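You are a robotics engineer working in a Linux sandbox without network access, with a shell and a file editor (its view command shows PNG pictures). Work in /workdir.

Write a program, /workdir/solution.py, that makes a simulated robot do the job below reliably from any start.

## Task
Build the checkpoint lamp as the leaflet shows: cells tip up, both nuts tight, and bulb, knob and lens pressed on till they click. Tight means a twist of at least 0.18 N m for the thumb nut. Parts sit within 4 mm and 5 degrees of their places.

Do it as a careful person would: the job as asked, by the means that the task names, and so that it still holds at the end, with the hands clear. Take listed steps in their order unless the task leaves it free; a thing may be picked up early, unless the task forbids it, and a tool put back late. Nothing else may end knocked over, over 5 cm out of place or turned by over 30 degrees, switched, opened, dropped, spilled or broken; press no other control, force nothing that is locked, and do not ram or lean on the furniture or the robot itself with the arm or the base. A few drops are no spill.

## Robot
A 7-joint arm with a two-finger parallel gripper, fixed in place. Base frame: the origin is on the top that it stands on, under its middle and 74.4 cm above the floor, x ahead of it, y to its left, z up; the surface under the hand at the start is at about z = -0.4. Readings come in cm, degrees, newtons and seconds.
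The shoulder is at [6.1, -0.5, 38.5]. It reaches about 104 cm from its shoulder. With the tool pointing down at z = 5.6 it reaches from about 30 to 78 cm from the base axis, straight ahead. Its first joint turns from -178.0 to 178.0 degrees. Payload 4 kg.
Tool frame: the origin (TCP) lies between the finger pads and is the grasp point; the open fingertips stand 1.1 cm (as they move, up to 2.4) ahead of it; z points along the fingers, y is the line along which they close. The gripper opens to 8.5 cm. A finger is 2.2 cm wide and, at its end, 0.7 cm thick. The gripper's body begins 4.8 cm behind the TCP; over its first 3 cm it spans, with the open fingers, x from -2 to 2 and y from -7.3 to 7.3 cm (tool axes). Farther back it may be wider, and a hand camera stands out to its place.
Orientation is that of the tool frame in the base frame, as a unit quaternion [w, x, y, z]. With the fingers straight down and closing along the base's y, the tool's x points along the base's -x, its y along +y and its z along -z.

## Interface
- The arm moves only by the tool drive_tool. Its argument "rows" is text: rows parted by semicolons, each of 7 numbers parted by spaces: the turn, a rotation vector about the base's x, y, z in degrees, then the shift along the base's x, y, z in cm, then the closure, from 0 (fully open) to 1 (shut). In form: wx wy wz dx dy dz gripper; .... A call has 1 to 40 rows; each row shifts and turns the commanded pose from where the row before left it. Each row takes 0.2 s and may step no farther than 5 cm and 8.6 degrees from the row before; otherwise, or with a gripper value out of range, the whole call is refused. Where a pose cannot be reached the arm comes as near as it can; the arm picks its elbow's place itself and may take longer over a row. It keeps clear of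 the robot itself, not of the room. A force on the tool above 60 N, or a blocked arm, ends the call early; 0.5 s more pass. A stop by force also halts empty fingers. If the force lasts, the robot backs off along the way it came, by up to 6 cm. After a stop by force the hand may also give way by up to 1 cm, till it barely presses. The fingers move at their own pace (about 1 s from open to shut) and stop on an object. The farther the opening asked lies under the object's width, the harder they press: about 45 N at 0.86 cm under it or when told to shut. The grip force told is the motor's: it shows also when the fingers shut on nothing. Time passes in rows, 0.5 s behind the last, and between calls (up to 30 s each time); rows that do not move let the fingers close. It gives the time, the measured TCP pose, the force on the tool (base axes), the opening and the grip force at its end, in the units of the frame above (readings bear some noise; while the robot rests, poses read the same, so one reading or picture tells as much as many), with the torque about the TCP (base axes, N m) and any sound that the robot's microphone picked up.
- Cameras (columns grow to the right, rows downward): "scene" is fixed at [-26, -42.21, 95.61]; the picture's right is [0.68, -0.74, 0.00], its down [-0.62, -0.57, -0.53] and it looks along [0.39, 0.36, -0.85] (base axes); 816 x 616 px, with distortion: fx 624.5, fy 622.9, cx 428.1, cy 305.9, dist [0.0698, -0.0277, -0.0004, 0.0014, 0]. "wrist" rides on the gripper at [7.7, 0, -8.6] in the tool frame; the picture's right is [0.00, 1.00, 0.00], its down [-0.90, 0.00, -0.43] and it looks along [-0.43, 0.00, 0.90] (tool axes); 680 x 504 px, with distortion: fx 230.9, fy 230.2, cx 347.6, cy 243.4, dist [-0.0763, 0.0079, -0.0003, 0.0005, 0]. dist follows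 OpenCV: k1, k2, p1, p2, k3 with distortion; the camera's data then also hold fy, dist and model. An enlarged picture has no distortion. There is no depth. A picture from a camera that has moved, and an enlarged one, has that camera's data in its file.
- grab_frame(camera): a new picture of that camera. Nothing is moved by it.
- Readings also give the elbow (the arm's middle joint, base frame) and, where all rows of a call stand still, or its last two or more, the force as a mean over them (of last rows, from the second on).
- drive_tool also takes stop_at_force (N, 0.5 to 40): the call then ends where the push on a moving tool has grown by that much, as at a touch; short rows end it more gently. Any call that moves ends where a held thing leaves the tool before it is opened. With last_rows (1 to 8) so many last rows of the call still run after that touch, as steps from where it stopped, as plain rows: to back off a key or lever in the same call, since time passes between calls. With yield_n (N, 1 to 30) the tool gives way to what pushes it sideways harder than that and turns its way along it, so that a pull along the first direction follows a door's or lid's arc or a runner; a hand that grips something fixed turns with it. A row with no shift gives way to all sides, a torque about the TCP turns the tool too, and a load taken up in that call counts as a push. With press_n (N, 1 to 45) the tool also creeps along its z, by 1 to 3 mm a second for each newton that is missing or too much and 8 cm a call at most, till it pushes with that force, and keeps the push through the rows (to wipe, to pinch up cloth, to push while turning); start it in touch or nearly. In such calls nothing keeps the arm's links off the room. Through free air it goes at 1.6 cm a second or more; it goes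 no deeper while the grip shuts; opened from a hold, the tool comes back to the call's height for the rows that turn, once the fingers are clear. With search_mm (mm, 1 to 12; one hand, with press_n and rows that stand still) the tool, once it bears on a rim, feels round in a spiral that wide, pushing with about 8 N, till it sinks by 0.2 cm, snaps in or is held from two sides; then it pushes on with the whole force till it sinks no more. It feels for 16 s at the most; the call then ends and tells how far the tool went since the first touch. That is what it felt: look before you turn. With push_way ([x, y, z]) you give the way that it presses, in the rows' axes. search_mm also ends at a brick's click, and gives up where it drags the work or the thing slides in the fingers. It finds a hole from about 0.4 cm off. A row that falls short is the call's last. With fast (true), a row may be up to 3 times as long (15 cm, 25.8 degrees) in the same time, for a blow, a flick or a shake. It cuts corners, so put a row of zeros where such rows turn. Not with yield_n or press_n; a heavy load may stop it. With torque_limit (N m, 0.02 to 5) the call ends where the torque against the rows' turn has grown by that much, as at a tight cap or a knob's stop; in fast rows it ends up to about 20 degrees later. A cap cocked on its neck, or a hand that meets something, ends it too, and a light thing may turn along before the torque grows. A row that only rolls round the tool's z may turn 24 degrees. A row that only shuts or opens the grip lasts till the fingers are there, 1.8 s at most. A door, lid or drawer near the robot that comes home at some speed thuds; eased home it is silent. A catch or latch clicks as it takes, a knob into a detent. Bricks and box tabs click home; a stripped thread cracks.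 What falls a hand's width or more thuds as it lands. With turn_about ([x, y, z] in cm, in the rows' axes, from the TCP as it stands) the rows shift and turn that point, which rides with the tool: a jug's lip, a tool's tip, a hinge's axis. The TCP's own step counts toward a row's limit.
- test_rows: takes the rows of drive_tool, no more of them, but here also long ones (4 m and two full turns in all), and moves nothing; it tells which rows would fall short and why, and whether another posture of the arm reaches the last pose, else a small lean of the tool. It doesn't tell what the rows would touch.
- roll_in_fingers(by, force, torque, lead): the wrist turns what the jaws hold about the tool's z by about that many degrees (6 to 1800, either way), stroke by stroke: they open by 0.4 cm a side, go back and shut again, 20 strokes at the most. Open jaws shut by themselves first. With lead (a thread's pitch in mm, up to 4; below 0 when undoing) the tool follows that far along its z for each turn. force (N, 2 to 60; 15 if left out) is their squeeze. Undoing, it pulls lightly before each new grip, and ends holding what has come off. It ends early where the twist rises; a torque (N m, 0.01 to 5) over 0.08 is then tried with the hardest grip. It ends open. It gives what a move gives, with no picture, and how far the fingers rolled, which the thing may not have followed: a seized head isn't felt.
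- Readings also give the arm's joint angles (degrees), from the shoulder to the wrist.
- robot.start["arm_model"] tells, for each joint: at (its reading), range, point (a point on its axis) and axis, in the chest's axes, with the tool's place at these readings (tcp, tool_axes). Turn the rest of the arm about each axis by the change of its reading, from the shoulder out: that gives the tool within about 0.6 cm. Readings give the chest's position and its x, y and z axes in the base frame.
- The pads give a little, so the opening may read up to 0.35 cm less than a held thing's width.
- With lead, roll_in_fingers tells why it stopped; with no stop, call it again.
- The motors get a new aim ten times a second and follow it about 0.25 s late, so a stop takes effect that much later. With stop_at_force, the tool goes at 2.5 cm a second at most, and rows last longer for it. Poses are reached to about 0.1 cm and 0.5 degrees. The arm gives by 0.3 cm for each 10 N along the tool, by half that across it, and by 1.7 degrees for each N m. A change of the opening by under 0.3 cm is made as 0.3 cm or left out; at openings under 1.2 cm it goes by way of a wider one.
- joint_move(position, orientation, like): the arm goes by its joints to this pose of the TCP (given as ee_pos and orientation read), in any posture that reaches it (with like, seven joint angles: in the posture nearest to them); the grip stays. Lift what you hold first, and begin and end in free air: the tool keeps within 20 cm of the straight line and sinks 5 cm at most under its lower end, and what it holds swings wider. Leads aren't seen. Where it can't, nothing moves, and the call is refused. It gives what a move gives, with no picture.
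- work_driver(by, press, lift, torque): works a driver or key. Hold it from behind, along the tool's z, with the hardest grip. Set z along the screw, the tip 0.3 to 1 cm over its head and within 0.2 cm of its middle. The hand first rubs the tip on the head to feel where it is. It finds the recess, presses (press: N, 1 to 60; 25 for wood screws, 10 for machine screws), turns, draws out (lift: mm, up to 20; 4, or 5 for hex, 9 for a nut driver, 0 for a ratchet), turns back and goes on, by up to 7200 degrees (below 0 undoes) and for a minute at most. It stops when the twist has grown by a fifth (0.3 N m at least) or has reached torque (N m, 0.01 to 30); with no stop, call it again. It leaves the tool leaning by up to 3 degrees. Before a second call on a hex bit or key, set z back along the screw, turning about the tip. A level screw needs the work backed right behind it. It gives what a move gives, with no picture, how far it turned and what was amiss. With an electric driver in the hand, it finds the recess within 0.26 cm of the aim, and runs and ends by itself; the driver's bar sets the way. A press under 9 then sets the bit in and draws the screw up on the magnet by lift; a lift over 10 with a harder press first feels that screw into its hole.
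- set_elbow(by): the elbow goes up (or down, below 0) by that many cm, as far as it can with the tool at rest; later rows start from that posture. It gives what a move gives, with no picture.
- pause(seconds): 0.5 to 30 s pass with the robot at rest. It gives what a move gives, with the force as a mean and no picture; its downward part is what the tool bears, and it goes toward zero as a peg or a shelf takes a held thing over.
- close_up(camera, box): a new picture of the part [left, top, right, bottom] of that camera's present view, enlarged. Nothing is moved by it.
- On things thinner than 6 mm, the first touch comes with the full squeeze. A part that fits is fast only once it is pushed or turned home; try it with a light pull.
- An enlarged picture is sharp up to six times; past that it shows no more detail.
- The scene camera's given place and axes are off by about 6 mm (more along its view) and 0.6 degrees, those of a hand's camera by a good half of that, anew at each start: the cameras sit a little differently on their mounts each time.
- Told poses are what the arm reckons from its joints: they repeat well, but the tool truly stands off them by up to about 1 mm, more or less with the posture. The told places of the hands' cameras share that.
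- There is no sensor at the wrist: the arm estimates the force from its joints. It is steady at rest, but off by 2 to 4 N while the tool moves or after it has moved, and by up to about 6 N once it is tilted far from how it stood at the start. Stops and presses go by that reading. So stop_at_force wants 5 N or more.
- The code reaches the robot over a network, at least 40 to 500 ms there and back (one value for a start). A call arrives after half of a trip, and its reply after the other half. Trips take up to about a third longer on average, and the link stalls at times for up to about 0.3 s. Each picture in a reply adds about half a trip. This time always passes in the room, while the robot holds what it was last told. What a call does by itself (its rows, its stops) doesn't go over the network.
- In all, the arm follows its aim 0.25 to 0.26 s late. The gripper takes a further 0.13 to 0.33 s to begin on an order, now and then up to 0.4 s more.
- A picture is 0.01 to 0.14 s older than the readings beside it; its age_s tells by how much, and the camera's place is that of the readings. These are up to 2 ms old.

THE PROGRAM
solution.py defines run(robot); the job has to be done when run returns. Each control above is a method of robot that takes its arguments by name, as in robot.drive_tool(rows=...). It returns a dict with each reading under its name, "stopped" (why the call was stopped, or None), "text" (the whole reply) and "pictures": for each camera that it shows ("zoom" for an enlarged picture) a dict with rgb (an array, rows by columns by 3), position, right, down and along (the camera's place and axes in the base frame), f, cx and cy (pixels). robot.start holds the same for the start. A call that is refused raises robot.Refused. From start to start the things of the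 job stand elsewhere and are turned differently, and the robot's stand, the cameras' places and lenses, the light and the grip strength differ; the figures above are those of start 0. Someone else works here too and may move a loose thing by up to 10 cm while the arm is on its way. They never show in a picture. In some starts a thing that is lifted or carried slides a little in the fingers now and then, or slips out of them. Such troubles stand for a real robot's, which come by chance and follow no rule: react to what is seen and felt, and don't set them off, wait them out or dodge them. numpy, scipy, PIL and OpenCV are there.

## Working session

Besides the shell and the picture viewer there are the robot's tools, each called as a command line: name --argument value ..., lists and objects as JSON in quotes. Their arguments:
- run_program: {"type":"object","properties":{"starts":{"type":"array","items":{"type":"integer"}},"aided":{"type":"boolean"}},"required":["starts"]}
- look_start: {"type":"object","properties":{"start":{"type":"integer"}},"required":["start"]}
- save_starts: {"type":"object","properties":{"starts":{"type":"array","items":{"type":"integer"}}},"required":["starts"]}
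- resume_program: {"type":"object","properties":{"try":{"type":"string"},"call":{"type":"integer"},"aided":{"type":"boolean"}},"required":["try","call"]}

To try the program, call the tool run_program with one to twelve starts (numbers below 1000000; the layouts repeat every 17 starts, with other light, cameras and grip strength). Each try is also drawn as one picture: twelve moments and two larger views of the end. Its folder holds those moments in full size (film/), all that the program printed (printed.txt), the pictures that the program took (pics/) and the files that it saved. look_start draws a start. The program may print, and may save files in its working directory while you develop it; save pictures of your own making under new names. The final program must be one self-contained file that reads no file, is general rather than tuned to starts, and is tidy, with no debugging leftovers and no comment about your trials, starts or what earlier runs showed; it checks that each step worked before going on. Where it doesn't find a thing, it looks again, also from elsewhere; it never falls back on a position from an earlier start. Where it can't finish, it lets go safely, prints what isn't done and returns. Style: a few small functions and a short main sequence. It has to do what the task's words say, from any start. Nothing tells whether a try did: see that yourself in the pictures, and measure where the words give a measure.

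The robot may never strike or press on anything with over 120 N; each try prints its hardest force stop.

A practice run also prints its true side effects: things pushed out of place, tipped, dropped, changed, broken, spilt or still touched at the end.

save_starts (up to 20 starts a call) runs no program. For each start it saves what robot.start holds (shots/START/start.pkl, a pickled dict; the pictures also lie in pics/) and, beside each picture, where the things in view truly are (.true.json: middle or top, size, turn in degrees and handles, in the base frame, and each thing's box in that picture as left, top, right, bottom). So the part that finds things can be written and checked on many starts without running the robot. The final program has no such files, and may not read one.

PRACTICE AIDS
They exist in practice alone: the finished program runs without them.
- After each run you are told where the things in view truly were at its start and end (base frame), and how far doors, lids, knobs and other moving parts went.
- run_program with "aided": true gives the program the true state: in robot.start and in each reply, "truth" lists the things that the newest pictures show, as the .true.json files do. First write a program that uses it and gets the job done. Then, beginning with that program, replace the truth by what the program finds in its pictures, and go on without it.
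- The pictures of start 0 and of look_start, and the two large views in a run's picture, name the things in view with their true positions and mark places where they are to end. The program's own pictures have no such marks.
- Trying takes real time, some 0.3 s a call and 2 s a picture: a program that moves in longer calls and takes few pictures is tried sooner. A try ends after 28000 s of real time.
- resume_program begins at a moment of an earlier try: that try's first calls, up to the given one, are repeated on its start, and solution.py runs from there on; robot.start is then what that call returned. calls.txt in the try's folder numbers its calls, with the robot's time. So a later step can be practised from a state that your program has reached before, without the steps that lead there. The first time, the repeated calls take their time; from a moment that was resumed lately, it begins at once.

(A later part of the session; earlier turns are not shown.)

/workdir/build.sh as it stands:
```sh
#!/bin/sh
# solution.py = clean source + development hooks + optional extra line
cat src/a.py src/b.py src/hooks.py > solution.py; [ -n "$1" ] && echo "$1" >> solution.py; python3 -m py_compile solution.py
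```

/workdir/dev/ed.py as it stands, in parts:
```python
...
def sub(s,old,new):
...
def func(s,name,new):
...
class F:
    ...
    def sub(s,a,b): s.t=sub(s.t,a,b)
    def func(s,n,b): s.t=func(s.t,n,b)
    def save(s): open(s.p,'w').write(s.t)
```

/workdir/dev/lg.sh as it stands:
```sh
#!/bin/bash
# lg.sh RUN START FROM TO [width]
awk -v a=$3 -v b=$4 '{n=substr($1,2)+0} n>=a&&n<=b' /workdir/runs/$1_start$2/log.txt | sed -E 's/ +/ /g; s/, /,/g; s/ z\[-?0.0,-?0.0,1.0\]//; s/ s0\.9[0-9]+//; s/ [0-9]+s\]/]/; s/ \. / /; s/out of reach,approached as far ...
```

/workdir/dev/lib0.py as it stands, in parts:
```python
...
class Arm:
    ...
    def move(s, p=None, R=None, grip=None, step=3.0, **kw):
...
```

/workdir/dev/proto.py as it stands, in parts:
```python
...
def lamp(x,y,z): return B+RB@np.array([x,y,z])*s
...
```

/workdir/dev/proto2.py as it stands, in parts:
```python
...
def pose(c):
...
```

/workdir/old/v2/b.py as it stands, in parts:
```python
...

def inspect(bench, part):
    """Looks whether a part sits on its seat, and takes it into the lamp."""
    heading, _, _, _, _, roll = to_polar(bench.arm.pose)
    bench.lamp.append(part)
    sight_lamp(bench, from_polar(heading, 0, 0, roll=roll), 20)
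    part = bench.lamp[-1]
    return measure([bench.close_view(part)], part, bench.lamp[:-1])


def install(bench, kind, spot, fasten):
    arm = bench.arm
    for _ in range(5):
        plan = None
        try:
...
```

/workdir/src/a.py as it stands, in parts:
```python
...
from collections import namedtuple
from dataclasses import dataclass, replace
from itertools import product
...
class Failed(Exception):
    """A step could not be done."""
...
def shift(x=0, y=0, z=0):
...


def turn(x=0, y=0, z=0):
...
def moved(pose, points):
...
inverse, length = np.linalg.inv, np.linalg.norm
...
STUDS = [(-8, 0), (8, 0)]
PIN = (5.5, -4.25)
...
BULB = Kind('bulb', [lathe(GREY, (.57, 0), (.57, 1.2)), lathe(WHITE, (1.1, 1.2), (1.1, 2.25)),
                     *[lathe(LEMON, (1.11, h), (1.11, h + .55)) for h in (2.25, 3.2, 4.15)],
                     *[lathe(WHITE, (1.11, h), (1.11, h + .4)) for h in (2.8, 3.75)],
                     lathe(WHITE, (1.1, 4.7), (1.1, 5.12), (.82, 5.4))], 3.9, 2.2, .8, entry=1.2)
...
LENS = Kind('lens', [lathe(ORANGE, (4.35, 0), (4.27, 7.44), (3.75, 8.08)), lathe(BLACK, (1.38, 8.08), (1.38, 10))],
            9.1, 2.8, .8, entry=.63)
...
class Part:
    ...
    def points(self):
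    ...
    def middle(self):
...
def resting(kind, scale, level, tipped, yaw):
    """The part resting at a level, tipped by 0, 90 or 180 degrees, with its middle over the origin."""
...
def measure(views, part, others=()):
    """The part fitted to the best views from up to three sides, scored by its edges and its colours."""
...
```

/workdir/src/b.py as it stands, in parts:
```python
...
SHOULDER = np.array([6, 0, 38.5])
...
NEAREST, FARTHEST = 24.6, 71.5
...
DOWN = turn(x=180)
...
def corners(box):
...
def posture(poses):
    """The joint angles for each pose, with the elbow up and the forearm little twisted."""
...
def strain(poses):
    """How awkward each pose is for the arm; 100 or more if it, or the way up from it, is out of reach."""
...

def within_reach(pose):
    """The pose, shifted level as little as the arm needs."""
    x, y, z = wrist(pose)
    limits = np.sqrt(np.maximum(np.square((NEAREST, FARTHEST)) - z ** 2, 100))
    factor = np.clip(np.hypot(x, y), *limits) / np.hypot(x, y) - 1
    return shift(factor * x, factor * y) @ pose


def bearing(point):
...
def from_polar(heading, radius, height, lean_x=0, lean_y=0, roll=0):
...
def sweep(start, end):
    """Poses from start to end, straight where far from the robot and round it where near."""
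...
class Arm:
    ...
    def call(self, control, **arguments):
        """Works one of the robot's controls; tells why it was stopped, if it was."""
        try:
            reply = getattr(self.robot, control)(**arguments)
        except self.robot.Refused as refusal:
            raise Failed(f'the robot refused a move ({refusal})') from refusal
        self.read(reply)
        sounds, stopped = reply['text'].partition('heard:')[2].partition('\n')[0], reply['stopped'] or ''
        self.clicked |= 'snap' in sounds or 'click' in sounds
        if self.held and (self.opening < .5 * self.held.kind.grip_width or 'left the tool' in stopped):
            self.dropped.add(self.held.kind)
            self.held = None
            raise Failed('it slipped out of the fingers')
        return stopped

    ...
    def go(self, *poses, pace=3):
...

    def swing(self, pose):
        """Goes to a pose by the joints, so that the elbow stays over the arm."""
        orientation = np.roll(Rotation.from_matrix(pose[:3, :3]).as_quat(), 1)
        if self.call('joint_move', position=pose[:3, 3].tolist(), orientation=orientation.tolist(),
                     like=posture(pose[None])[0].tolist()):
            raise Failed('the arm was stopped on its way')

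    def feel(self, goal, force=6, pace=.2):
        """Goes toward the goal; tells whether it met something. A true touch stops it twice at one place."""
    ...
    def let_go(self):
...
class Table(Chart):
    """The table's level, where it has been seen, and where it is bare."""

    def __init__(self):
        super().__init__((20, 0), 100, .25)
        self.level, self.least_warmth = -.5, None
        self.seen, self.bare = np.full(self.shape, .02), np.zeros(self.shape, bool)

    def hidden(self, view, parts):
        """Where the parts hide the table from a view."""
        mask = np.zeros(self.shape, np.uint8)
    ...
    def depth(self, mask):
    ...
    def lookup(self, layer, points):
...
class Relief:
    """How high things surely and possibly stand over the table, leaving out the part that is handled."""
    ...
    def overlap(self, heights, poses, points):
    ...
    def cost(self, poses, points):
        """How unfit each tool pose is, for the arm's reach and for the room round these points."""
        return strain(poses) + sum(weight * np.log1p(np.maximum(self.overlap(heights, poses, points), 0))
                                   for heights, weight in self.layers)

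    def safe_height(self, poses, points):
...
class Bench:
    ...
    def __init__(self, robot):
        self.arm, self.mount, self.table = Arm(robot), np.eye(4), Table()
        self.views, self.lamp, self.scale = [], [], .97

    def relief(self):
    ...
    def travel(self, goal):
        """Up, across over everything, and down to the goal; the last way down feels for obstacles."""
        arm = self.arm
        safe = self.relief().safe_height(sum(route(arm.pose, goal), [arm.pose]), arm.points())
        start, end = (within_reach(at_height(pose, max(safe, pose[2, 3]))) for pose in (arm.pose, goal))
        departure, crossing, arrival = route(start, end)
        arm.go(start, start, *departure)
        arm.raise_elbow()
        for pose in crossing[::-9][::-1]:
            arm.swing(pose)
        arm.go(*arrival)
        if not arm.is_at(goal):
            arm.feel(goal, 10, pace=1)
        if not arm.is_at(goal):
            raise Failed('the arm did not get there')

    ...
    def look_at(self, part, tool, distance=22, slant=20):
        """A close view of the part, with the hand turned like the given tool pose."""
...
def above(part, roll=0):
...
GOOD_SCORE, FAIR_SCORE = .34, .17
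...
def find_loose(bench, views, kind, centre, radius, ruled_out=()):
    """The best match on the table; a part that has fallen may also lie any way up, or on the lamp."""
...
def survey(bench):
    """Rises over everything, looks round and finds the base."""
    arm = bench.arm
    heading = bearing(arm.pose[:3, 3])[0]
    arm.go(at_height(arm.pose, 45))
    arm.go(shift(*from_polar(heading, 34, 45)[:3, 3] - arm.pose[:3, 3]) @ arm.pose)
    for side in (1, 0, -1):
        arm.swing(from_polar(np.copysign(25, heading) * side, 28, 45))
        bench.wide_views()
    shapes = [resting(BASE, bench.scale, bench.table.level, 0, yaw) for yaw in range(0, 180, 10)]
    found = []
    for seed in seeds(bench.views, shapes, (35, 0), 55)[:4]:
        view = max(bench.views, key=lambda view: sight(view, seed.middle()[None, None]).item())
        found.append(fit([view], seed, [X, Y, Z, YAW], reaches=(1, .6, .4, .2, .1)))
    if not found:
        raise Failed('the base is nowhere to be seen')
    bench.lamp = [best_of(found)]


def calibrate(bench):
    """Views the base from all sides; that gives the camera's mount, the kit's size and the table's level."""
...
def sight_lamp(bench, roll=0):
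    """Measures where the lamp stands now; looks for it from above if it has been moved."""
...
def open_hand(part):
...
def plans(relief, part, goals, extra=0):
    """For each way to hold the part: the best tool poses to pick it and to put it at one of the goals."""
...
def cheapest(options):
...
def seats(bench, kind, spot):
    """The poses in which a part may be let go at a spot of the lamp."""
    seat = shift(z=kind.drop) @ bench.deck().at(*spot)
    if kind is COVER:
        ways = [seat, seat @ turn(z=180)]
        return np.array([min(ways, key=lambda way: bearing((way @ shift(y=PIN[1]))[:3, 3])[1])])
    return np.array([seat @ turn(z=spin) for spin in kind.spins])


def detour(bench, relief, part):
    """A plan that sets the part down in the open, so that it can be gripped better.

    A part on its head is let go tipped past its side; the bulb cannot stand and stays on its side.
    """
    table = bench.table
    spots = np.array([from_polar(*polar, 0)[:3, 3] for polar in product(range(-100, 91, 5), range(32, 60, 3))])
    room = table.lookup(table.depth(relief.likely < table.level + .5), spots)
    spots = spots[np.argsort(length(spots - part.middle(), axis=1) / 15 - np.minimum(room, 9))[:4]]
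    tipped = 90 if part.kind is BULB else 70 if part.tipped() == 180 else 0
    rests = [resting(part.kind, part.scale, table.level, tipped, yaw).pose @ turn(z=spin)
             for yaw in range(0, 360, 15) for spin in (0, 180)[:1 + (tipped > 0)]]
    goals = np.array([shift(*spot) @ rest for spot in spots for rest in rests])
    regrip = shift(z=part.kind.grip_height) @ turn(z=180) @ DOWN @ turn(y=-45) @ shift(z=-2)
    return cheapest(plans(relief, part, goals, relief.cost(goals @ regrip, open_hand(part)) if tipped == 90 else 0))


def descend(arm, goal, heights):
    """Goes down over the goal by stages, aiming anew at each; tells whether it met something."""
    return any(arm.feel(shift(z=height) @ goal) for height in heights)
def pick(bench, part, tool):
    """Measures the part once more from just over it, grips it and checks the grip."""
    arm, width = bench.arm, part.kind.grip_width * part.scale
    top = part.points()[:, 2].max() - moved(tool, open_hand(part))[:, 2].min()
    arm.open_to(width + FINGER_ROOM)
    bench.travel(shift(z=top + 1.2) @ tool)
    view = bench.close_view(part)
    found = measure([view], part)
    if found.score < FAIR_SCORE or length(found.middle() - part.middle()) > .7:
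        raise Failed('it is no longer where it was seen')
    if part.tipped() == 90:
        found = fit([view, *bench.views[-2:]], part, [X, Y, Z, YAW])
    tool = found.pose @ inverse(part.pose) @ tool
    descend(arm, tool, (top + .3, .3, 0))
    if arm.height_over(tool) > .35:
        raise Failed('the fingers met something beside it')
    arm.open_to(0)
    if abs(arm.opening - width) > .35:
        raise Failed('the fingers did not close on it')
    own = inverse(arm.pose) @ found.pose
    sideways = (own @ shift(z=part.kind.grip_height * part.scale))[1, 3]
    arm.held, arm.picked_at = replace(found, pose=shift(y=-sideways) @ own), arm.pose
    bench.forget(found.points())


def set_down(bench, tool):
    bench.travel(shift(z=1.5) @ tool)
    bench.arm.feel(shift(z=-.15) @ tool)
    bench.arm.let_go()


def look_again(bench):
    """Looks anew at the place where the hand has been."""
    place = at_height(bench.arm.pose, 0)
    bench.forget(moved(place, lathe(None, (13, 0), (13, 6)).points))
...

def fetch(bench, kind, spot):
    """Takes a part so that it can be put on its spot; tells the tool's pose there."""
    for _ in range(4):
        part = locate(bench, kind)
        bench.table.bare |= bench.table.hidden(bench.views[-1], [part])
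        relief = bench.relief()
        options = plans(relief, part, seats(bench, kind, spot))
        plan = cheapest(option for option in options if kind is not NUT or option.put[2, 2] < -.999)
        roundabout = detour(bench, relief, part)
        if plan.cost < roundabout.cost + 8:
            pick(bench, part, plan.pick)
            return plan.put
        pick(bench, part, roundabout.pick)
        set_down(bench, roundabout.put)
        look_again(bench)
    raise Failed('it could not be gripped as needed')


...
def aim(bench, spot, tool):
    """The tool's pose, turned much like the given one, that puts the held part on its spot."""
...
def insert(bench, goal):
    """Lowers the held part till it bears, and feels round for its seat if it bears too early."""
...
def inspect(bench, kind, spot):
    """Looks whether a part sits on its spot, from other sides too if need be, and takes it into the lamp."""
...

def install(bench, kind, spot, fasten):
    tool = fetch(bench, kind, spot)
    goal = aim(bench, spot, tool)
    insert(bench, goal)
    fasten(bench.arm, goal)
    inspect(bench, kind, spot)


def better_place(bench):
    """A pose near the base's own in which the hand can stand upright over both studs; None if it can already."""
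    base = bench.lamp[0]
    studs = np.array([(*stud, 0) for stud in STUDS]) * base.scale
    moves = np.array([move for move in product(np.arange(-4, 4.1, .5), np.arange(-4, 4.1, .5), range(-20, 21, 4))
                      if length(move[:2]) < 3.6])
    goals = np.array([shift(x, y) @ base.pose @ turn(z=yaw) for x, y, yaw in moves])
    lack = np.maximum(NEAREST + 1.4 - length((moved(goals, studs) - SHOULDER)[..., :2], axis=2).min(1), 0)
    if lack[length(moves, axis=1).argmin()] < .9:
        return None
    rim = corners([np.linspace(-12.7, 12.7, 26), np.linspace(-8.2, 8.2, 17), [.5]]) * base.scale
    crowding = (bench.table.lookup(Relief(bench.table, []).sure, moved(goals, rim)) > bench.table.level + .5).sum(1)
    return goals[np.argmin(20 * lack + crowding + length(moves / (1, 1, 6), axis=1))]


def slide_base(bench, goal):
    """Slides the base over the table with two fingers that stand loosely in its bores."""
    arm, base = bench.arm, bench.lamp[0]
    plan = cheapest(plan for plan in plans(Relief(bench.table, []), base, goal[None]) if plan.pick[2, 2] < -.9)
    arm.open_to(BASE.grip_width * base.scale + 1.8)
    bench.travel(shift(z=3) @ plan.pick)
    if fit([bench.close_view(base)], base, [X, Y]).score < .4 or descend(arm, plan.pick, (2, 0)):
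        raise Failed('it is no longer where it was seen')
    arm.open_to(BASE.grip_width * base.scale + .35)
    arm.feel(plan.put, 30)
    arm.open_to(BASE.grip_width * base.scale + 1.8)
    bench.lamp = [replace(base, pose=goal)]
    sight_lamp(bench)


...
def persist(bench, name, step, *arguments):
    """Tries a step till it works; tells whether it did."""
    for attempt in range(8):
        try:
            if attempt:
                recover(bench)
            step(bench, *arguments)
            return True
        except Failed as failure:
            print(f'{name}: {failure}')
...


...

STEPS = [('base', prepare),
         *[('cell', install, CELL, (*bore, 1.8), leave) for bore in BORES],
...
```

View /workdir/m.png

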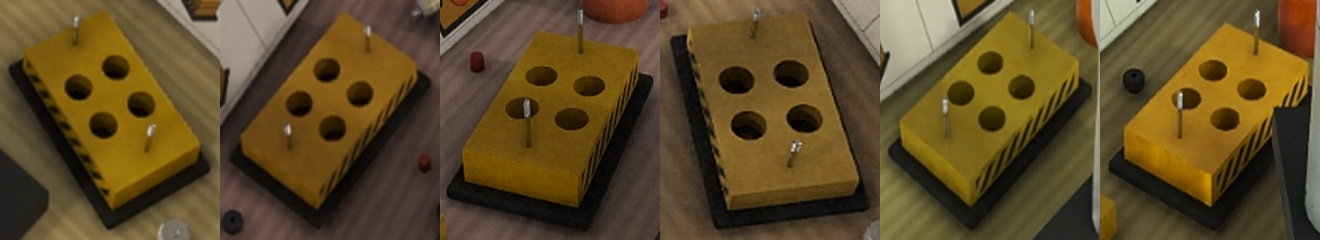

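```bash
cd /workdir
cat dev/ed.py; cat > /tmp/e1.py <<'EOF'
import sys; sys.path.insert(0,'dev')
from ed import *
b=F('b')
b.sub('''    def swing(self, pose):
        """Goes to a pose by the joints, so that the elbow stays over the arm."""
        orientation = np.roll(Rotation.from_matrix(pose[:3, :3]).as_quat(), 1)
        if self.call('joint_move', position=pose[:3, 3].tolist(), orientation=orientation.tolist(),
                     like=posture(pose[None])[0].tolist()):
            raise Failed('the arm was stopped on its way')
''','''    def swing(self, *poses):
        """Goes to the last pose by the joints, which keeps the elbow up; where that is refused, along the poses."""
        end = poses[-1]
        orientation = np.roll(Rotation.from_matrix(end[:3, :3]).as_quat(), 1)
        try:
            if self.call('joint_move', position=end[:3, 3].tolist(), orientation=orientation.tolist(),
                         like=posture(end[None])[0].tolist()):
                raise Failed('the arm was stopped on its way')
        except self.robot.Refused:
            self.go(*poses)
''')
b.sub('''        try:
            reply = getattr(self.robot, control)(**arguments)
        except self.robot.Refused as refusal:
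            raise Failed(f'the robot refused a move ({refusal})') from refusal
''','''        reply = getattr(self.robot, control)(**arguments)
''')
b.sub('''        for pose in crossing[::-9][::-1]:
            arm.swing(pose)
''','''        for stretch in np.array_split(crossing, len(crossing) // 10 + 1) if crossing else ():
            arm.swing(*stretch)
''')
b.sub("arm.swing(from_polar(np.copysign(25, heading) * side, 28, 45))","arm.swing(*sweep(arm.pose, from_polar(np.copysign(25, heading) * side, 28, 45)))")
b.sub("        except Failed as failure:","        except (Failed, bench.arm.robot.Refused) as failure:")
b.sub('''    """The table's level, where it has been seen, and where it is bare."""
''','''    """The table's level, where it has been seen, where it is bare, and the grips that proved blocked."""
''')
b.sub("self.level, self.least_warmth = -.5, None","self.level, self.least_warmth, self.blocked = -.5, None, []")
b.sub('''        return strain(poses) + sum(weight * np.log1p(np.maximum(self.overlap(heights, poses, points), 0))
                                   for heights, weight in self.layers)
''','''        cost = strain(poses) + 15 * sum(is_like(poses, grip) for grip in self.table.blocked)
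        return cost + sum(weight * np.log1p(np.maximum(self.overlap(heights, poses, points), 0))
                          for heights, weight in self.layers)
''')
b.sub('''def within_reach(pose):''','''def is_like(poses, grip):
    """Which tool poses put the fingers and the hand much where this grip does."""
    _, closing, pointing = np.abs((poses[:, :3, :3] * grip[:3, :3]).sum(1)).T
    return (length((poses - grip)[:, :3, 3], axis=1) < 3) & (closing > .9) & (pointing > .97)


def within_reach(pose):''')
b.sub('''        raise Failed('the fingers met something beside it')''','''        bench.table.blocked.append(tool)
        raise Failed('the hand met something beside it')''')
b.sub('''        ways = [seat, seat @ turn(z=180)]
        return np.array([min(ways, key=lambda way: bearing((way @ shift(y=PIN[1]))[:3, 3])[1])])
''','''        handy = min(NEAREST + 2, bearing(seat[:3, 3])[1])
        return np.array([way for way in (seat, seat @ turn(z=180)) if bearing((way @ shift(*PIN))[:3, 3])[1] > handy])
''')
b.sub('''    """The poses in which a part may be let go at a spot of the lamp."""''','''    """The poses in which a part may be let go at a spot of the lamp; the cover's pin has to be within reach."""''')
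b.func('detour','''def detour(bench, relief, part):
    """A plan that sets the part down in the open, so that it can be gripped better.

    A part on its head is let go tipped past its side; the bulb cannot stand and stays on its side.
    """
    table, radius = bench.table, length(part.points() - part.middle(), axis=1).max()
    spots = np.array([from_polar(*polar, 0)[:3, 3] for polar in product(range(-100, 76, 5), range(32, 60, 3))])
    room = table.lookup(table.depth(relief.likely < table.level + .5), spots) - radius
    best = np.argsort(length(spots - part.middle(), axis=1) / 15 - np.minimum(room, 6))[:4]
    tipped = 90 if part.kind is BULB else 70 if part.tipped() == 180 else 0
    rests = [resting(part.kind, part.scale, table.level, tipped, yaw).pose @ turn(z=spin)
             for yaw in range(0, 360, 15) for spin in (0, 180)[:1 + (tipped > 0)]]
    goals = np.array([shift(*spot) @ rest for spot in spots[best] for rest in rests])
    extra = np.repeat(10 * np.maximum(1 - room[best], 0), len(rests))
    if tipped == 90:
        regrip = shift(z=part.kind.grip_height) @ turn(z=180) @ DOWN @ turn(y=-45) @ shift(z=-2)
        extra = extra + relief.cost(goals @ regrip, open_hand(part))
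    return cheapest(plans(relief, part, goals, extra))
''')
b.sub('''        relief = bench.relief()
        options = plans(relief, part, seats(bench, kind, spot))
''','''        relief = Relief(bench.table, bench.lamp + tall_neighbours(bench, part))
        options = plans(relief, part, seats(bench, kind, spot))
''')
b.sub('''def fetch(bench, kind, spot):''','''def tall_neighbours(bench, part):
    """The lens if it stands near the part: it is the one loose part that reaches up to the gripper's body."""
    lens = part.kind is not LENS and find_loose(bench, bench.views, LENS, part.middle(), 30)
    return [lens] if lens and lens.score > FAIR_SCORE else []


def fetch(bench, kind, spot):''')
b.func('inspect','''def inspect(bench, part):
    """Looks whether a part sits as it should, from other sides too if need be, and takes it into the lamp."""
    bench.lamp.append(part)
    try:
        sight_lamp(bench)
    finally:
        part = bench.lamp.pop()
    for roll in (0, 80, -80):
        found = measure([bench.look_at(part, above(part, roll), 26)], part, bench.lamp)
        if found.score > FAIR_SCORE and length(found.middle() - part.middle()) < .35:
            return bench.lamp.append(part)
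    raise Failed('it does not sit on its place')
''')
b.func('install','''def install(bench, kind, spot, fasten):
    tool = fetch(bench, kind, spot)
    goal = aim(bench, spot, tool)
    seated = Part(kind, shift(z=-kind.drop) @ goal @ bench.arm.held.pose, bench.scale)
    insert(bench, goal)
    fasten(bench.arm, goal)
    inspect(bench, seated)
''')
b.func('better_place','''def stud_room(poses, scale):
    """How far both studs stand beyond the nearest place that an upright hand can reach."""
    studs = moved(poses, np.array([(*stud, 0) for stud in STUDS]) * scale)
    return length((studs - SHOULDER)[..., :2], axis=-1).min(-1) - NEAREST


def better_place(bench):
    """A pose near the one in which the base was found, with more room at the studs."""
    moves = np.array([move for move in product(np.arange(-4, 4.1, .5), np.arange(-4, 4.1, .5), range(-24, 25, 4))
                      if length(move[:2]) < 4.1])
    goals = np.array([shift(x, y) @ bench.home @ turn(z=yaw) for x, y, yaw in moves])
    lack = np.maximum(2 - stud_room(goals, bench.scale), 0)
    rim = corners([np.linspace(-12.7, 12.7, 26), np.linspace(-8.2, 8.2, 17), [.5]]) * bench.scale
    crowding = (bench.table.lookup(Relief(bench.table, []).sure, moved(goals, rim)) > bench.table.level + .5).sum(1)
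    return goals[np.argmin(10 * lack ** 2 + crowding + length(moves / (1, 1, 6), axis=1))]
''')
b.sub('''    arm.feel(plan.put, 30)
''','''    arm.feel(plan.put, 30)
    arm.feel(plan.put, 30)
''')
b.sub('''    """Slides the base over the table with two fingers that stand loosely in its bores."""''','''    """Slides the base with two fingers that stand loosely in its bores; a second pull takes up the arm's give."""''')
b.func('prepare','''def find_base(bench):
    survey(bench)
    calibrate(bench)
    bench.home = bench.lamp[0].pose


def make_room(bench):
    if stud_room(bench.lamp[0].pose, bench.scale) < .6:
        slide_base(bench, better_place(bench))
    if stud_room(bench.lamp[0].pose, bench.scale) < 0:
        raise Failed('its studs are too near the robot')
''')
b.sub("STEPS = [('base', prepare),","STEPS = [('finding the base', find_base),\n         ('placing the base', make_room),")
b.sub("self.views, self.lamp, self.scale = [], [], .97","self.views, self.lamp, self.home, self.scale = [], [], None, .97")
b.sub('''        bench.arm.let_go()
    look_again(bench)
''','''        bench.arm.let_go()
    look_again(bench)
    if bench.home is not None:
        with suppress(Failed):
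            sight_lamp(bench)
''')
b.save()
a=F('a'); a.sub("from dataclasses","from contextlib import suppress\nfrom dataclasses"); a.save()
EOF
python3 /tmp/e1.py && ./build.sh && dev/lg.sh 018 9 59 70 200 | grep -v " drive\| joint"
```

```text
import re
def sub(s,old,new):
    assert s.count(old)==1,(s.count(old),old); return s.replace(old,new)
def func(s,name,new):
    new=new.strip('\n'); lines=s.split('\n')
    idx=[k for k,l in enumerate(lines) if re.match(rf'\s*(def|class) {name}[(:]',l)]; assert len(idx)==1,(name,idx)
    k=idx[0]; ind=len(lines[k])-len(lines[k].lstrip()); e=k+1
    while e<len(lines) and (not lines[e].strip() or len(lines[e])-len(lines[e].lstrip())>ind): e+=1
    if new:
        while not lines[e-1].strip(): e-=1
    return '\n'.join(lines[:k]+(new.split('\n') if new else [])+lines[e:])
class F:
    def __init__(s,p): s.p='/workdir/src/'+p+'.py'; s.t=open(s.p).read()
    def sub(s,a,b): s.t=sub(s.t,a,b)
    def func(s,n,b): s.t=func(s.t,n,b)
    def save(s): open(s.p,'w').write(s.t)
[59] fit <base [32.13 4.17 -0.52] yaw81.1 sc0.28> d [ 0. 0. -2.62 -0.54 -0.04 0. ] 
[62] fit <base [31.92 4.25 -0.52] yaw79.1 sc0.90> d [ 0. 0. -0.89 0.09 -0.13 0. ] 
[62] fit <base [31.92 4.25 -0.52] yaw-100.9 sc0.90> d [ 0. 0. -0.88 0.09 -0.13 0. ] 
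[64] fit <base [31.9 4.25 -0.52] yaw79.2 sc0.81> d [ 0. 0. 0.09 -0.02 -0. 0. ] 
[64] sight_lamp -> 
[64] slide_base -> 
[64] ==== install cell real 93 cpu 7
[64] find_loose cell -> <cell [ 22.07 -38.33 -0.52] yaw0.0 sc0.56>
```

run_program --starts '[0,35,57,26,27,64,48,88,42,28,32,33]' --aided true

```text
start 0: the program ran to its end; ended at 1228 s after 523 calls; force stops 0; side effects: none; picture: runs/019_start0/film.png
truly, at the start (base frame, cm): lamp base middle [27.7, -8.7, 4.3], turned -108.0 degrees; lamp cell middle [14.2, -32.8, 2.4], turned -26.0 degrees; lamp cell middle [33.2, -48.2, 2.4], turned -16.0 degrees; lamp cell middle [32.6, -26.6, 2.4], turned 71.0 degrees; lamp cell middle [19.9, -23.8, 2.4], turned -54.0 degrees; lamp cover middle [39.9, 19.9, 2.3], turned -133.0 degrees; reflector ring middle [20.6, 35.7, 0.5], turned 48.0 degrees; plug-in bulb middle [1.6, -27.9, 0.6], turned 34.0 degrees; amber lens middle [23.9, -34.7, 4.3], turned 117.0 degrees; switch knob middle [41.6, 2.4, 0.4], turned -164.0 degrees; leaflet middle [51.9, -17.6, 12.4], turned -97.0 degrees
truly, at the end (base frame, cm): lamp base middle [29.5, -8.8, 4.3], turned -109.0 degrees; lamp cover middle [29.4, -8.8, 7.0], turned 71.0 degrees; thumb nut middle [27.0, -15.9, 8.3], turned 159.0 degrees; thumb nut middle [32.0, -1.7, 8.3], turned -96.0 degrees; amber lens middle [29.4, -8.8, 12.2], turned 157.0 degrees; switch knob middle [34.9, -5.3, 8.3], turned 156.0 degrees; leaflet middle [51.9, -17.6, 12.4], turned -97.0 degrees
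523 The lamp is built.

start 35: the program ran to its end; ended at 1198 s after 520 calls; force stops 0; side effects: none; picture: runs/019_start35/film.png
truly, at the start (base frame, cm): lamp base middle [35.7, 0.7, 4.3], turned 76.0 degrees; lamp cell middle [43.6, -16.9, 2.5], turned -148.0 degrees; lamp cell middle [27.2, -20.4, 2.5], turned -128.0 degrees; lamp cell middle [37.9, -16.0, 2.5], turned -156.0 degrees; lamp cell middle [48.1, -26.7, 2.5], turned 176.0 degrees; lamp cover middle [39.4, 37.3, 2.4], turned 164.0 degrees; reflector ring middle [12.2, 44.4, 0.5], turned 137.0 degrees; thumb nut middle [14.4, 12.7, 0.4], turned 160.0 degrees; thumb nut middle [20.6, 14.3, 0.4], turned -8.0 degrees; plug-in bulb middle [29.9, -29.0, 0.7], turned -10.0 degrees; amber lens middle [14.8, -27.6, 4.3], turned 7.0 degrees; switch knob middle [32.2, 16.9, 0.5], turned 16.0 degrees; leaflet middle [57.9, 6.7, 12.5], turned -89.0 degrees
truly, at the end (base frame, cm): lamp base middle [35.6, 0.7, 4.3], turned 76.0 degrees; lamp cover middle [35.7, 0.7, 7.0], turned 76.0 degrees; thumb nut middle [37.4, 7.9, 8.2], turned 132.0 degrees; thumb nut middle [33.9, -6.6, 8.2], turned -118.0 degrees; amber lens middle [35.7, 0.7, 12.2], turned 82.0 degrees; switch knob middle [40.8, 4.7, 8.4], turned -159.0 degrees; leaflet middle [57.9, 6.7, 12.5], turned -89.0 degrees
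380 bulb: the hand met something beside it
404 bulb: the hand met something beside it
520 The lamp is built.

start 57: the program ran to its end; ended at 1106 s after 470 calls; force stops 0; side effects: none; picture: runs/019_start57/film.png
truly, at the start (base frame, cm): lamp base middle [35.2, 31.2, 3.9], turned 107.0 degrees; lamp cell middle [52.3, 7.4, 2.0], turned 112.0 degrees; lamp cell middle [15.7, 20.4, 2.0], turned 84.0 degrees; lamp cell middle [13.5, 27.1, 2.0], turned 14.0 degrees; lamp cell middle [21.0, 7.4, 2.0], turned 84.0 degrees; lamp cover middle [43.7, 71.0, 1.9], turned 138.0 degrees; reflector ring middle [14.1, 70.1, 0.0], turned -51.0 degrees; thumb nut middle [17.4, 44.2, -0.1], turned -69.0 degrees; thumb nut middle [21.9, 57.5, -0.1], turned -130.0 degrees; plug-in bulb middle [45.3, -12.2, 0.2], turned 80.0 degrees; amber lens middle [42.1, 4.6, 3.9], turned 163.0 degrees; switch knob middle [24.5, 51.0, 0.0], turned 31.0 degrees
truly, at the end (base frame, cm): lamp base middle [35.1, 31.2, 3.9], turned 107.0 degrees; lamp cover middle [35.1, 31.2, 6.6], turned 106.0 degrees; reflector ring middle [35.1, 31.3, 7.9], turned -87.0 degrees; thumb nut middle [37.3, 24.0, 7.8], turned -104.0 degrees; thumb nut middle [32.9, 38.4, 7.8], turned -175.0 degrees; plug-in bulb middle [45.3, -12.2, 0.2], turned 80.0 degrees; amber lens middle [42.1, 4.6, 3.9], turned 163.0 degrees; switch knob middle [24.5, 51.0, 0.0], turned 31.0 degrees; bulb block middle [31.0, -2.0, 0.2], turned -87.0 degrees
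327 bulb: the arm was stopped on its way
347 bulb: the arm was stopped on its way
367 bulb: the arm was stopped on its way
387 bulb: the arm was stopped on its way
407 bulb: the arm was stopped on its way
427 bulb: the arm was stopped on its way
447 bulb: the arm was stopped on its way
467 bulb: the arm was stopped on its way
470 Not done: bulb, knob, lens

start 26: the program ran to its end; ended at 1254 s after 475 calls; force stops 0; side effects: none; picture: runs/019_start26/film.png
truly, at the start (base frame, cm): lamp base middle [31.2, 4.7, 4.3], turned -104.0 degrees; lamp cell middle [41.8, -28.3, 2.3], turned 53.0 degrees; lamp cell middle [22.1, -38.4, 2.3], turned 99.0 degrees; lamp cell middle [37.3, -19.6, 2.3], turned -20.0 degrees; lamp cover middle [45.8, 26.7, 2.2], turned -103.0 degrees; reflector ring middle [25.6, 40.6, 0.3], turned 168.0 degrees; thumb nut middle [42.8, 5.7, 0.2], turned 14.0 degrees; thumb nut middle [25.0, 28.4, 0.2], turned 78.0 degrees; plug-in bulb middle [35.3, -26.1, 0.5], turned 125.0 degrees; amber lens middle [17.7, -14.6, 4.3], turned -127.0 degrees; switch knob middle [16.8, 20.4, 0.2], turned 122.0 degrees; bulb block middle [21.4, -30.0, 2.3], turned -104.0 degrees; leaflet middle [58.1, -2.7, 13.0], turned -105.0 degrees
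truly, at the end (base frame, cm): lamp base middle [32.2, 4.7, 4.3], turned -96.0 degrees; lamp cover middle [32.3, 4.8, 7.1], turned 84.0 degrees; thumb nut middle [33.0, 12.4, 8.3], turned -60.0 degrees; thumb nut middle [31.5, -3.0, 8.3], turned 96.0 degrees; amber lens middle [32.3, 4.8, 12.4], turned -63.0 degrees; switch knob middle [36.9, 9.7, 8.4], turned 136.0 degrees; leaflet middle [58.1, -2.7, 13.0], turned -105.0 degrees
475 The lamp is built.

start 27: the program ran to its end; ended at 1613 s after 716 calls; force stops 0; side effects: none; picture: runs/019_start27/film.png
truly, at the start (base frame, cm): lamp base middle [29.7, 27.3, 4.8], turned -28.0 degrees; lamp cell middle [26.4, 11.2, 2.8], turned -127.0 degrees; lamp cell middle [22.9, 3.3, 2.8], turned 107.0 degrees; lamp cell middle [31.1, 0.8, 2.8], turned -58.0 degrees; lamp cell middle [47.5, -11.8, 2.8], turned -81.0 degrees; lamp cover middle [37.1, 53.8, 2.7], turned -89.0 degrees; reflector ring middle [16.6, 52.3, 0.8], turned 30.0 degrees; thumb nut middle [48.6, 59.3, 0.7], turned 76.0 degrees; thumb nut middle [26.9, 44.9, 0.7], turned -78.0 degrees; plug-in bulb middle [42.9, -2.1, 1.0], turned 64.0 degrees; amber lens middle [39.4, 7.9, 4.8], turned -176.0 degrees; switch knob middle [24.9, 53.9, 0.7], turned -151.0 degrees; leaflet middle [58.4, 28.7, 12.9], turned -88.0 degrees; bulb block middle [30.7, -9.4, 1.0], turned -89.0 degrees
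truly, at the end (base frame, cm): lamp base middle [29.7, 27.2, 4.8], turned -28.0 degrees; lamp cover middle [29.8, 27.3, 7.6], turned -29.0 degrees; reflector ring middle [29.7, 27.3, 8.9], turned 22.0 degrees; thumb nut middle [22.9, 30.9, 8.8], turned -150.0 degrees; thumb nut middle [36.5, 23.6, 8.8], turned 35.0 degrees; plug-in bulb middle [29.8, 27.3, 11.8], turned 112.0 degrees; amber lens middle [16.6, -2.2, 4.1], turned 90.0 degrees; switch knob middle [32.4, 21.0, 8.9], turned -141.0 degrees; bulb block middle [30.7, -9.4, 1.0], turned -89.0 degrees
380 bulb: the arm was stopped on its way
469 lens: it slipped out of the fingers
485 lens: it is nowhere to be seen
523 lens: it is nowhere to be seen
564 lens: it is nowhere to be seen
604 lens: it is nowhere to be seen
637 lens: the hand met something beside it
680 lens: it is nowhere to be seen
713 lens: it is nowhere to be seen
716 Not done: lens

start 64: the program ran to its end; ended at 1414 s after 499 calls; force stops 0; side effects: none; picture: runs/019_start64/film.png
truly, at the start (base frame, cm): lamp base middle [25.5, 12.6, 4.8], turned -95.0 degrees; lamp cell middle [28.8, -10.5, 2.9], turned 164.0 degrees; lamp cell middle [10.4, -25.4, 2.9], turned 81.0 degrees; lamp cell middle [16.7, -31.0, 2.9], turned -29.0 degrees; lamp cell middle [23.8, -4.9, 2.9], turned 18.0 degrees; lamp cover middle [33.8, 37.2, 2.8], turned -89.0 degrees; reflector ring middle [16.0, 42.3, 0.8], turned -14.0 degrees; thumb nut middle [22.1, 30.9, 0.7], turned -119.0 degrees; thumb nut middle [6.8, 32.4, 0.7], turned -60.0 degrees; plug-in bulb middle [38.6, -27.3, 1.0], turned 110.0 degrees; amber lens middle [37.8, -10.1, 4.8], turned 164.0 degrees; switch knob middle [49.6, 33.3, 0.7], turned 117.0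 degrees; leaflet middle [54.8, 6.8, 12.3], turned -90.0 degrees; battery pack middle [36.0, 64.7, 4.3], turned -89.0 degrees; battery pack middle [30.5, 64.6, 4.3], turned -89.0 degrees; stub aerial middle [18.8, 61.7, 4.4], turned -89.0 degrees
truly, at the end (base frame, cm): lamp base middle [29.1, 12.0, 4.8], turned -73.0 degrees; lamp cover middle [29.1, 12.0, 7.7], turned 107.0 degrees; thumb nut middle [31.4, 4.5, 9.0], turned 153.0 degrees; thumb nut middle [26.8, 19.5, 9.0], turned -159.0 degrees; amber lens middle [29.1, 12.0, 13.1], turned -59.0 degrees; switch knob middle [31.6, 18.4, 9.0], turned 64.0 degrees; leaflet middle [54.8, 6.8, 12.3], turned -90.0 degrees
237 thumb nut: it is no longer where it was seen
499 The lamp is built.

start 48: the program ran to its end; ended at 1169 s after 467 calls; force stops 0; side effects: none; picture: runs/019_start48/film.png
truly, at the start (base frame, cm): lamp base middle [16.7, -23.1, 4.3], turned 52.0 degrees; lamp cell middle [-7.2, -44.9, 2.4], turned 160.0 degrees; lamp cell middle [-4.9, -24.9, 2.4], turned -68.0 degrees; lamp cell middle [8.7, -60.9, 2.4], turned -104.0 degrees; lamp cell middle [-12.0, -41.8, 2.4], turned 114.0 degrees; lamp cover middle [39.9, -12.3, 2.3], turned -38.0 degrees; reflector ring middle [33.3, 12.9, 0.4], turned -114.0 degrees; thumb nut middle [26.0, -31.1, 0.3], turned -5.0 degrees; thumb nut middle [45.2, 1.3, 0.3], turned 91.0 degrees; plug-in bulb middle [9.2, -69.6, 0.6], turned -73.0 degrees; amber lens middle [3.7, -39.0, 4.3], turned -34.0 degrees; switch knob middle [5.3, -18.2, 0.3], turned -4.0 degrees; leaflet middle [35.2, -46.0, 12.9], turned -130.0 degrees
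truly, at the end (base frame, cm): lamp base middle [17.0, -24.5, 4.3], turned 41.0 degrees; lamp cover middle [17.0, -24.5, 7.1], turned 41.0 degrees; thumb nut middle [22.8, -19.5, 8.3], turned -104.0 degrees; thumb nut middle [11.2, -29.5, 8.3], turned -91.0 degrees; amber lens middle [17.0, -24.5, 12.4], turned -12.0 degrees; switch knob middle [23.7, -24.1, 8.4], turned 167.0 degrees; stub aerial middle [41.9, 18.5, 3.8], turned -130.0 degrees; battery pack middle [52.6, 12.8, 3.7], turned -130.0 degrees; battery pack middle [56.6, 9.5, 3.7], turned -130.0 degrees; stub aerial middle [44.6, 21.8, 3.8], turned -130.0 degrees
278 thumb nut: it is no longer where it was seen
467 The lamp is built.

start 88: the program ran to its end; ended at 1094 s after 455 calls; force stops 0; side effects: none; picture: runs/019_start88/film.png
truly, at the start (base frame, cm): lamp base middle [35.7, 35.0, 4.4], turned 94.0 degrees; lamp cell middle [21.6, 0.3, 2.5], turned -160.0 degrees; lamp cell middle [22.6, 9.0, 2.5], turned -100.0 degrees; lamp cell middle [39.3, 11.8, 2.5], turned 90.0 degrees; lamp cell middle [21.3, 17.1, 2.5], turned -147.0 degrees; lamp cover middle [41.7, 72.5, 2.4], turned 114.0 degrees; reflector ring middle [16.6, 65.0, 0.5], turned 166.0 degrees; thumb nut middle [14.4, 42.8, 0.4], turned -53.0 degrees; thumb nut middle [36.5, 51.4, 0.4], turned 12.0 degrees; plug-in bulb middle [28.3, 18.1, 0.7], turned 20.0 degrees; amber lens middle [49.7, 0.8, 4.4], turned 75.0 degrees; switch knob middle [19.5, 40.4, 0.4], turned -49.0 degrees; leaflet middle [57.1, 34.1, 13.5], turned -88.0 degrees; bulb block middle [30.5, 0.5, 2.5], turned -87.0 degrees
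truly, at the end (base frame, cm): lamp base middle [35.7, 35.0, 4.4], turned 94.0 degrees; lamp cover middle [35.8, 35.0, 7.2], turned 94.0 degrees; reflector ring middle [35.9, 35.1, 8.5], turned 138.0 degrees; thumb nut middle [36.2, 27.3, 8.5], turned 34.0 degrees; thumb nut middle [35.2, 42.7, 8.5], turned -154.0 degrees; plug-in bulb middle [28.3, 18.1, 0.7], turned 20.0 degrees; amber lens middle [49.7, 0.8, 4.4], turned 75.0 degrees; switch knob middle [19.5, 40.4, 0.4], turned -49.0 degrees; bulb block middle [30.5, 0.5, 2.5], turned -87.0 degrees
330 bulb: the arm did not get there
347 bulb: the arm did not get there
364 bulb: the arm did not get there
382 bulb: the arm did not get there
400 bulb: the arm did not get there
417 bulb: the arm did not get there
434 bulb: the arm did not get there
451 bulb: the arm did not get there
455 Not done: bulb, knob, lens

start 42: the program ran to its end; ended at 1300 s after 493 calls; force stops 0; side effects: none; picture: runs/019_start42/film.png
truly, at the start (base frame, cm): lamp base middle [28.6, -10.1, 4.5], turned -89.0 degrees; lamp cell middle [16.1, -17.4, 2.6], turned 0.0 degrees; lamp cell middle [44.0, -14.3, 2.6], turned 14.0 degrees; lamp cell middle [19.0, -33.6, 2.6], turned 177.0 degrees; lamp cell middle [17.8, -41.6, 2.6], turned 66.0 degrees; lamp cover middle [39.3, 18.5, 2.5], turned -93.0 degrees; reflector ring middle [18.0, 21.2, 0.6], turned -58.0 degrees; thumb nut middle [40.4, -1.8, 0.5], turned 94.0 degrees; thumb nut middle [20.0, 29.1, 0.5], turned -35.0 degrees; plug-in bulb middle [23.5, -50.6, 0.8], turned 96.0 degrees; amber lens middle [30.2, -33.5, 4.5], turned 20.0 degrees; switch knob middle [19.8, 6.6, 0.6], turned 22.0 degrees; bulb block middle [29.2, -46.6,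 2.6], turned -91.0 degrees; leaflet middle [57.3, -10.5, 12.5], turned -91.0 degrees
truly, at the end (base frame, cm): lamp base middle [30.2, -12.7, 4.5], turned -103.0 degrees; lamp cover middle [30.1, -12.7, 7.3], turned 76.0 degrees; thumb nut middle [32.0, -5.3, 8.5], turned 44.0 degrees; thumb nut middle [28.4, -20.0, 8.5], turned -104.0 degrees; amber lens middle [30.1, -12.7, 12.5], turned 46.0 degrees; switch knob middle [35.3, -8.6, 8.5], turned 59.0 degrees; leaflet middle [57.3, -10.5, 12.5], turned -91.0 degrees
493 The lamp is built.

start 28: the program ran to its end; ended at 1151 s after 451 calls; force stops 0; side effects: none; picture: runs/019_start28/film.png
truly, at the start (base frame, cm): lamp base middle [34.3, 10.2, 4.7], turned 82.0 degrees; lamp cell middle [37.6, -39.0, 2.7], turned 37.0 degrees; lamp cell middle [52.3, -29.8, 2.7], turned -61.0 degrees; lamp cell middle [27.4, -20.3, 2.7], turned -114.0 degrees; lamp cover middle [29.6, 49.0, 2.6], turned 93.0 degrees; reflector ring middle [4.0, 47.0, 0.7], turned 155.0 degrees; thumb nut middle [24.9, 29.9, 0.6], turned -119.0 degrees; thumb nut middle [38.5, 28.8, 0.6], turned -177.0 degrees; plug-in bulb middle [26.9, -13.1, 0.9], turned 132.0 degrees; amber lens middle [40.4, -9.0, 4.7], turned 95.0 degrees; switch knob middle [16.3, 31.6, 0.6], turned 173.0 degrees; leaflet middle [56.7, 17.5, 13.7], turned -76.0 degrees; bulb block middle [37.7, -24.6, 0.9], turned -76.0 degrees
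truly, at the end (base frame, cm): lamp base middle [34.2, 10.2, 4.7], turned 81.0 degrees; lamp cover middle [34.2, 10.2, 7.5], turned 82.0 degrees; thumb nut middle [33.0, 2.5, 8.7], turned 71.0 degrees; thumb nut middle [35.3, 17.9, 8.7], turned 9.0 degrees; amber lens middle [34.2, 10.2, 12.8], turned 127.0 degrees; switch knob middle [39.1, 14.9, 8.8], turned -5.0 degrees; leaflet middle [56.7, 17.5, 13.7], turned -76.0 degrees
451 The lamp is built.

start 32: the program ran to its end; ended at 1192 s after 478 calls; force stops 0; side effects: none; picture: runs/019_start32/film.png
truly, at the start (base frame, cm): lamp base middle [40.0, 27.7, 4.4], turned 10.0 degrees; lamp cell middle [63.8, 52.4, 2.5], turned 140.0 degrees; lamp cell middle [74.2, 40.4, 2.5], turned 70.0 degrees; lamp cell middle [63.7, 42.1, 2.5], turned 124.0 degrees; lamp cell middle [50.3, 42.4, 2.5], turned -52.0 degrees; lamp cover middle [12.2, 36.1, 2.4], turned 5.0 degrees; reflector ring middle [16.2, 21.9, 0.5], turned 165.0 degrees; thumb nut middle [37.4, 10.3, 0.4], turned 165.0 degrees; thumb nut middle [-4.1, 29.7, 0.4], turned 117.0 degrees; plug-in bulb middle [58.1, 29.5, 0.7], turned 59.0 degrees; amber lens middle [62.7, 18.5, 4.4], turned -24.0 degrees; switch knob middle [43.3, 43.2, 0.5], turned 59.0 degrees
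truly, at the end (base frame, cm): lamp base middle [40.0, 27.7, 4.4], turned 10.0 degrees; lamp cover middle [40.0, 27.7, 7.1], turned 9.0 degrees; thumb nut middle [47.4, 29.0, 8.3], turned -169.0 degrees; thumb nut middle [32.6, 26.4, 8.3], turned 5.0 degrees; amber lens middle [40.0, 27.7, 12.2], turned -5.0 degrees; switch knob middle [45.8, 24.6, 8.4], turned 98.0 degrees
152 cell: it is no longer where it was seen
478 The lamp is built.

start 33: the program ran to its end; ended at 1272 s after 499 calls; force stops 0; side effects: none; picture: runs/019_start33/film.png
truly, at the start (base frame, cm): lamp base middle [31.2, -0.9, 3.8], turned -81.0 degrees; lamp cell middle [25.3, -28.3, 1.9], turned 8.0 degrees; lamp cell middle [49.6, -30.6, 1.9], turned 171.0 degrees; lamp cell middle [31.4, -46.7, 1.9], turned 2.0 degrees; lamp cover middle [39.5, 25.6, 1.8], turned -93.0 degrees; reflector ring middle [16.8, 29.3, -0.1], turned -68.0 degrees; thumb nut middle [28.8, 18.9, -0.2], turned -17.0 degrees; thumb nut middle [28.2, 26.7, -0.2], turned -12.0 degrees; plug-in bulb middle [18.3, -22.4, 0.1], turned -39.0 degrees; amber lens middle [36.6, -25.3, 3.8], turned 77.0 degrees; switch knob middle [44.6, -7.1, -0.1], turned 144.0 degrees; leaflet middle [58.7, -4.3, 11.8], turned -93.0 degrees
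truly, at the end (base frame, cm): lamp base middle [31.6, -0.4, 3.8], turned -82.0 degrees; lamp cover middle [31.7, -0.4, 6.6], turned 98.0 degrees; reflector ring middle [31.7, -0.3, 7.9], turned -139.0 degrees; thumb nut middle [30.6, 7.2, 7.8], turned -24.0 degrees; thumb nut middle [32.7, -7.9, 7.8], turned -133.0 degrees; plug-in bulb middle [18.3, -22.4, 0.1], turned -39.0 degrees; amber lens middle [36.6, -25.3, 3.8], turned 77.0 degrees; switch knob middle [44.6, -7.1, -0.1], turned 144.0 degrees; leaflet middle [58.7, -4.3, 11.8], turned -93.0 degrees
356 bulb: the arm did not get there
376 bulb: the arm did not get there
396 bulb: the arm did not get there
416 bulb: the arm did not get there
436 bulb: the arm did not get there
456 bulb: the arm did not get there
476 bulb: the arm did not get there
496 bulb: the arm did not get there
499 Not done: bulb, knob, lens
```

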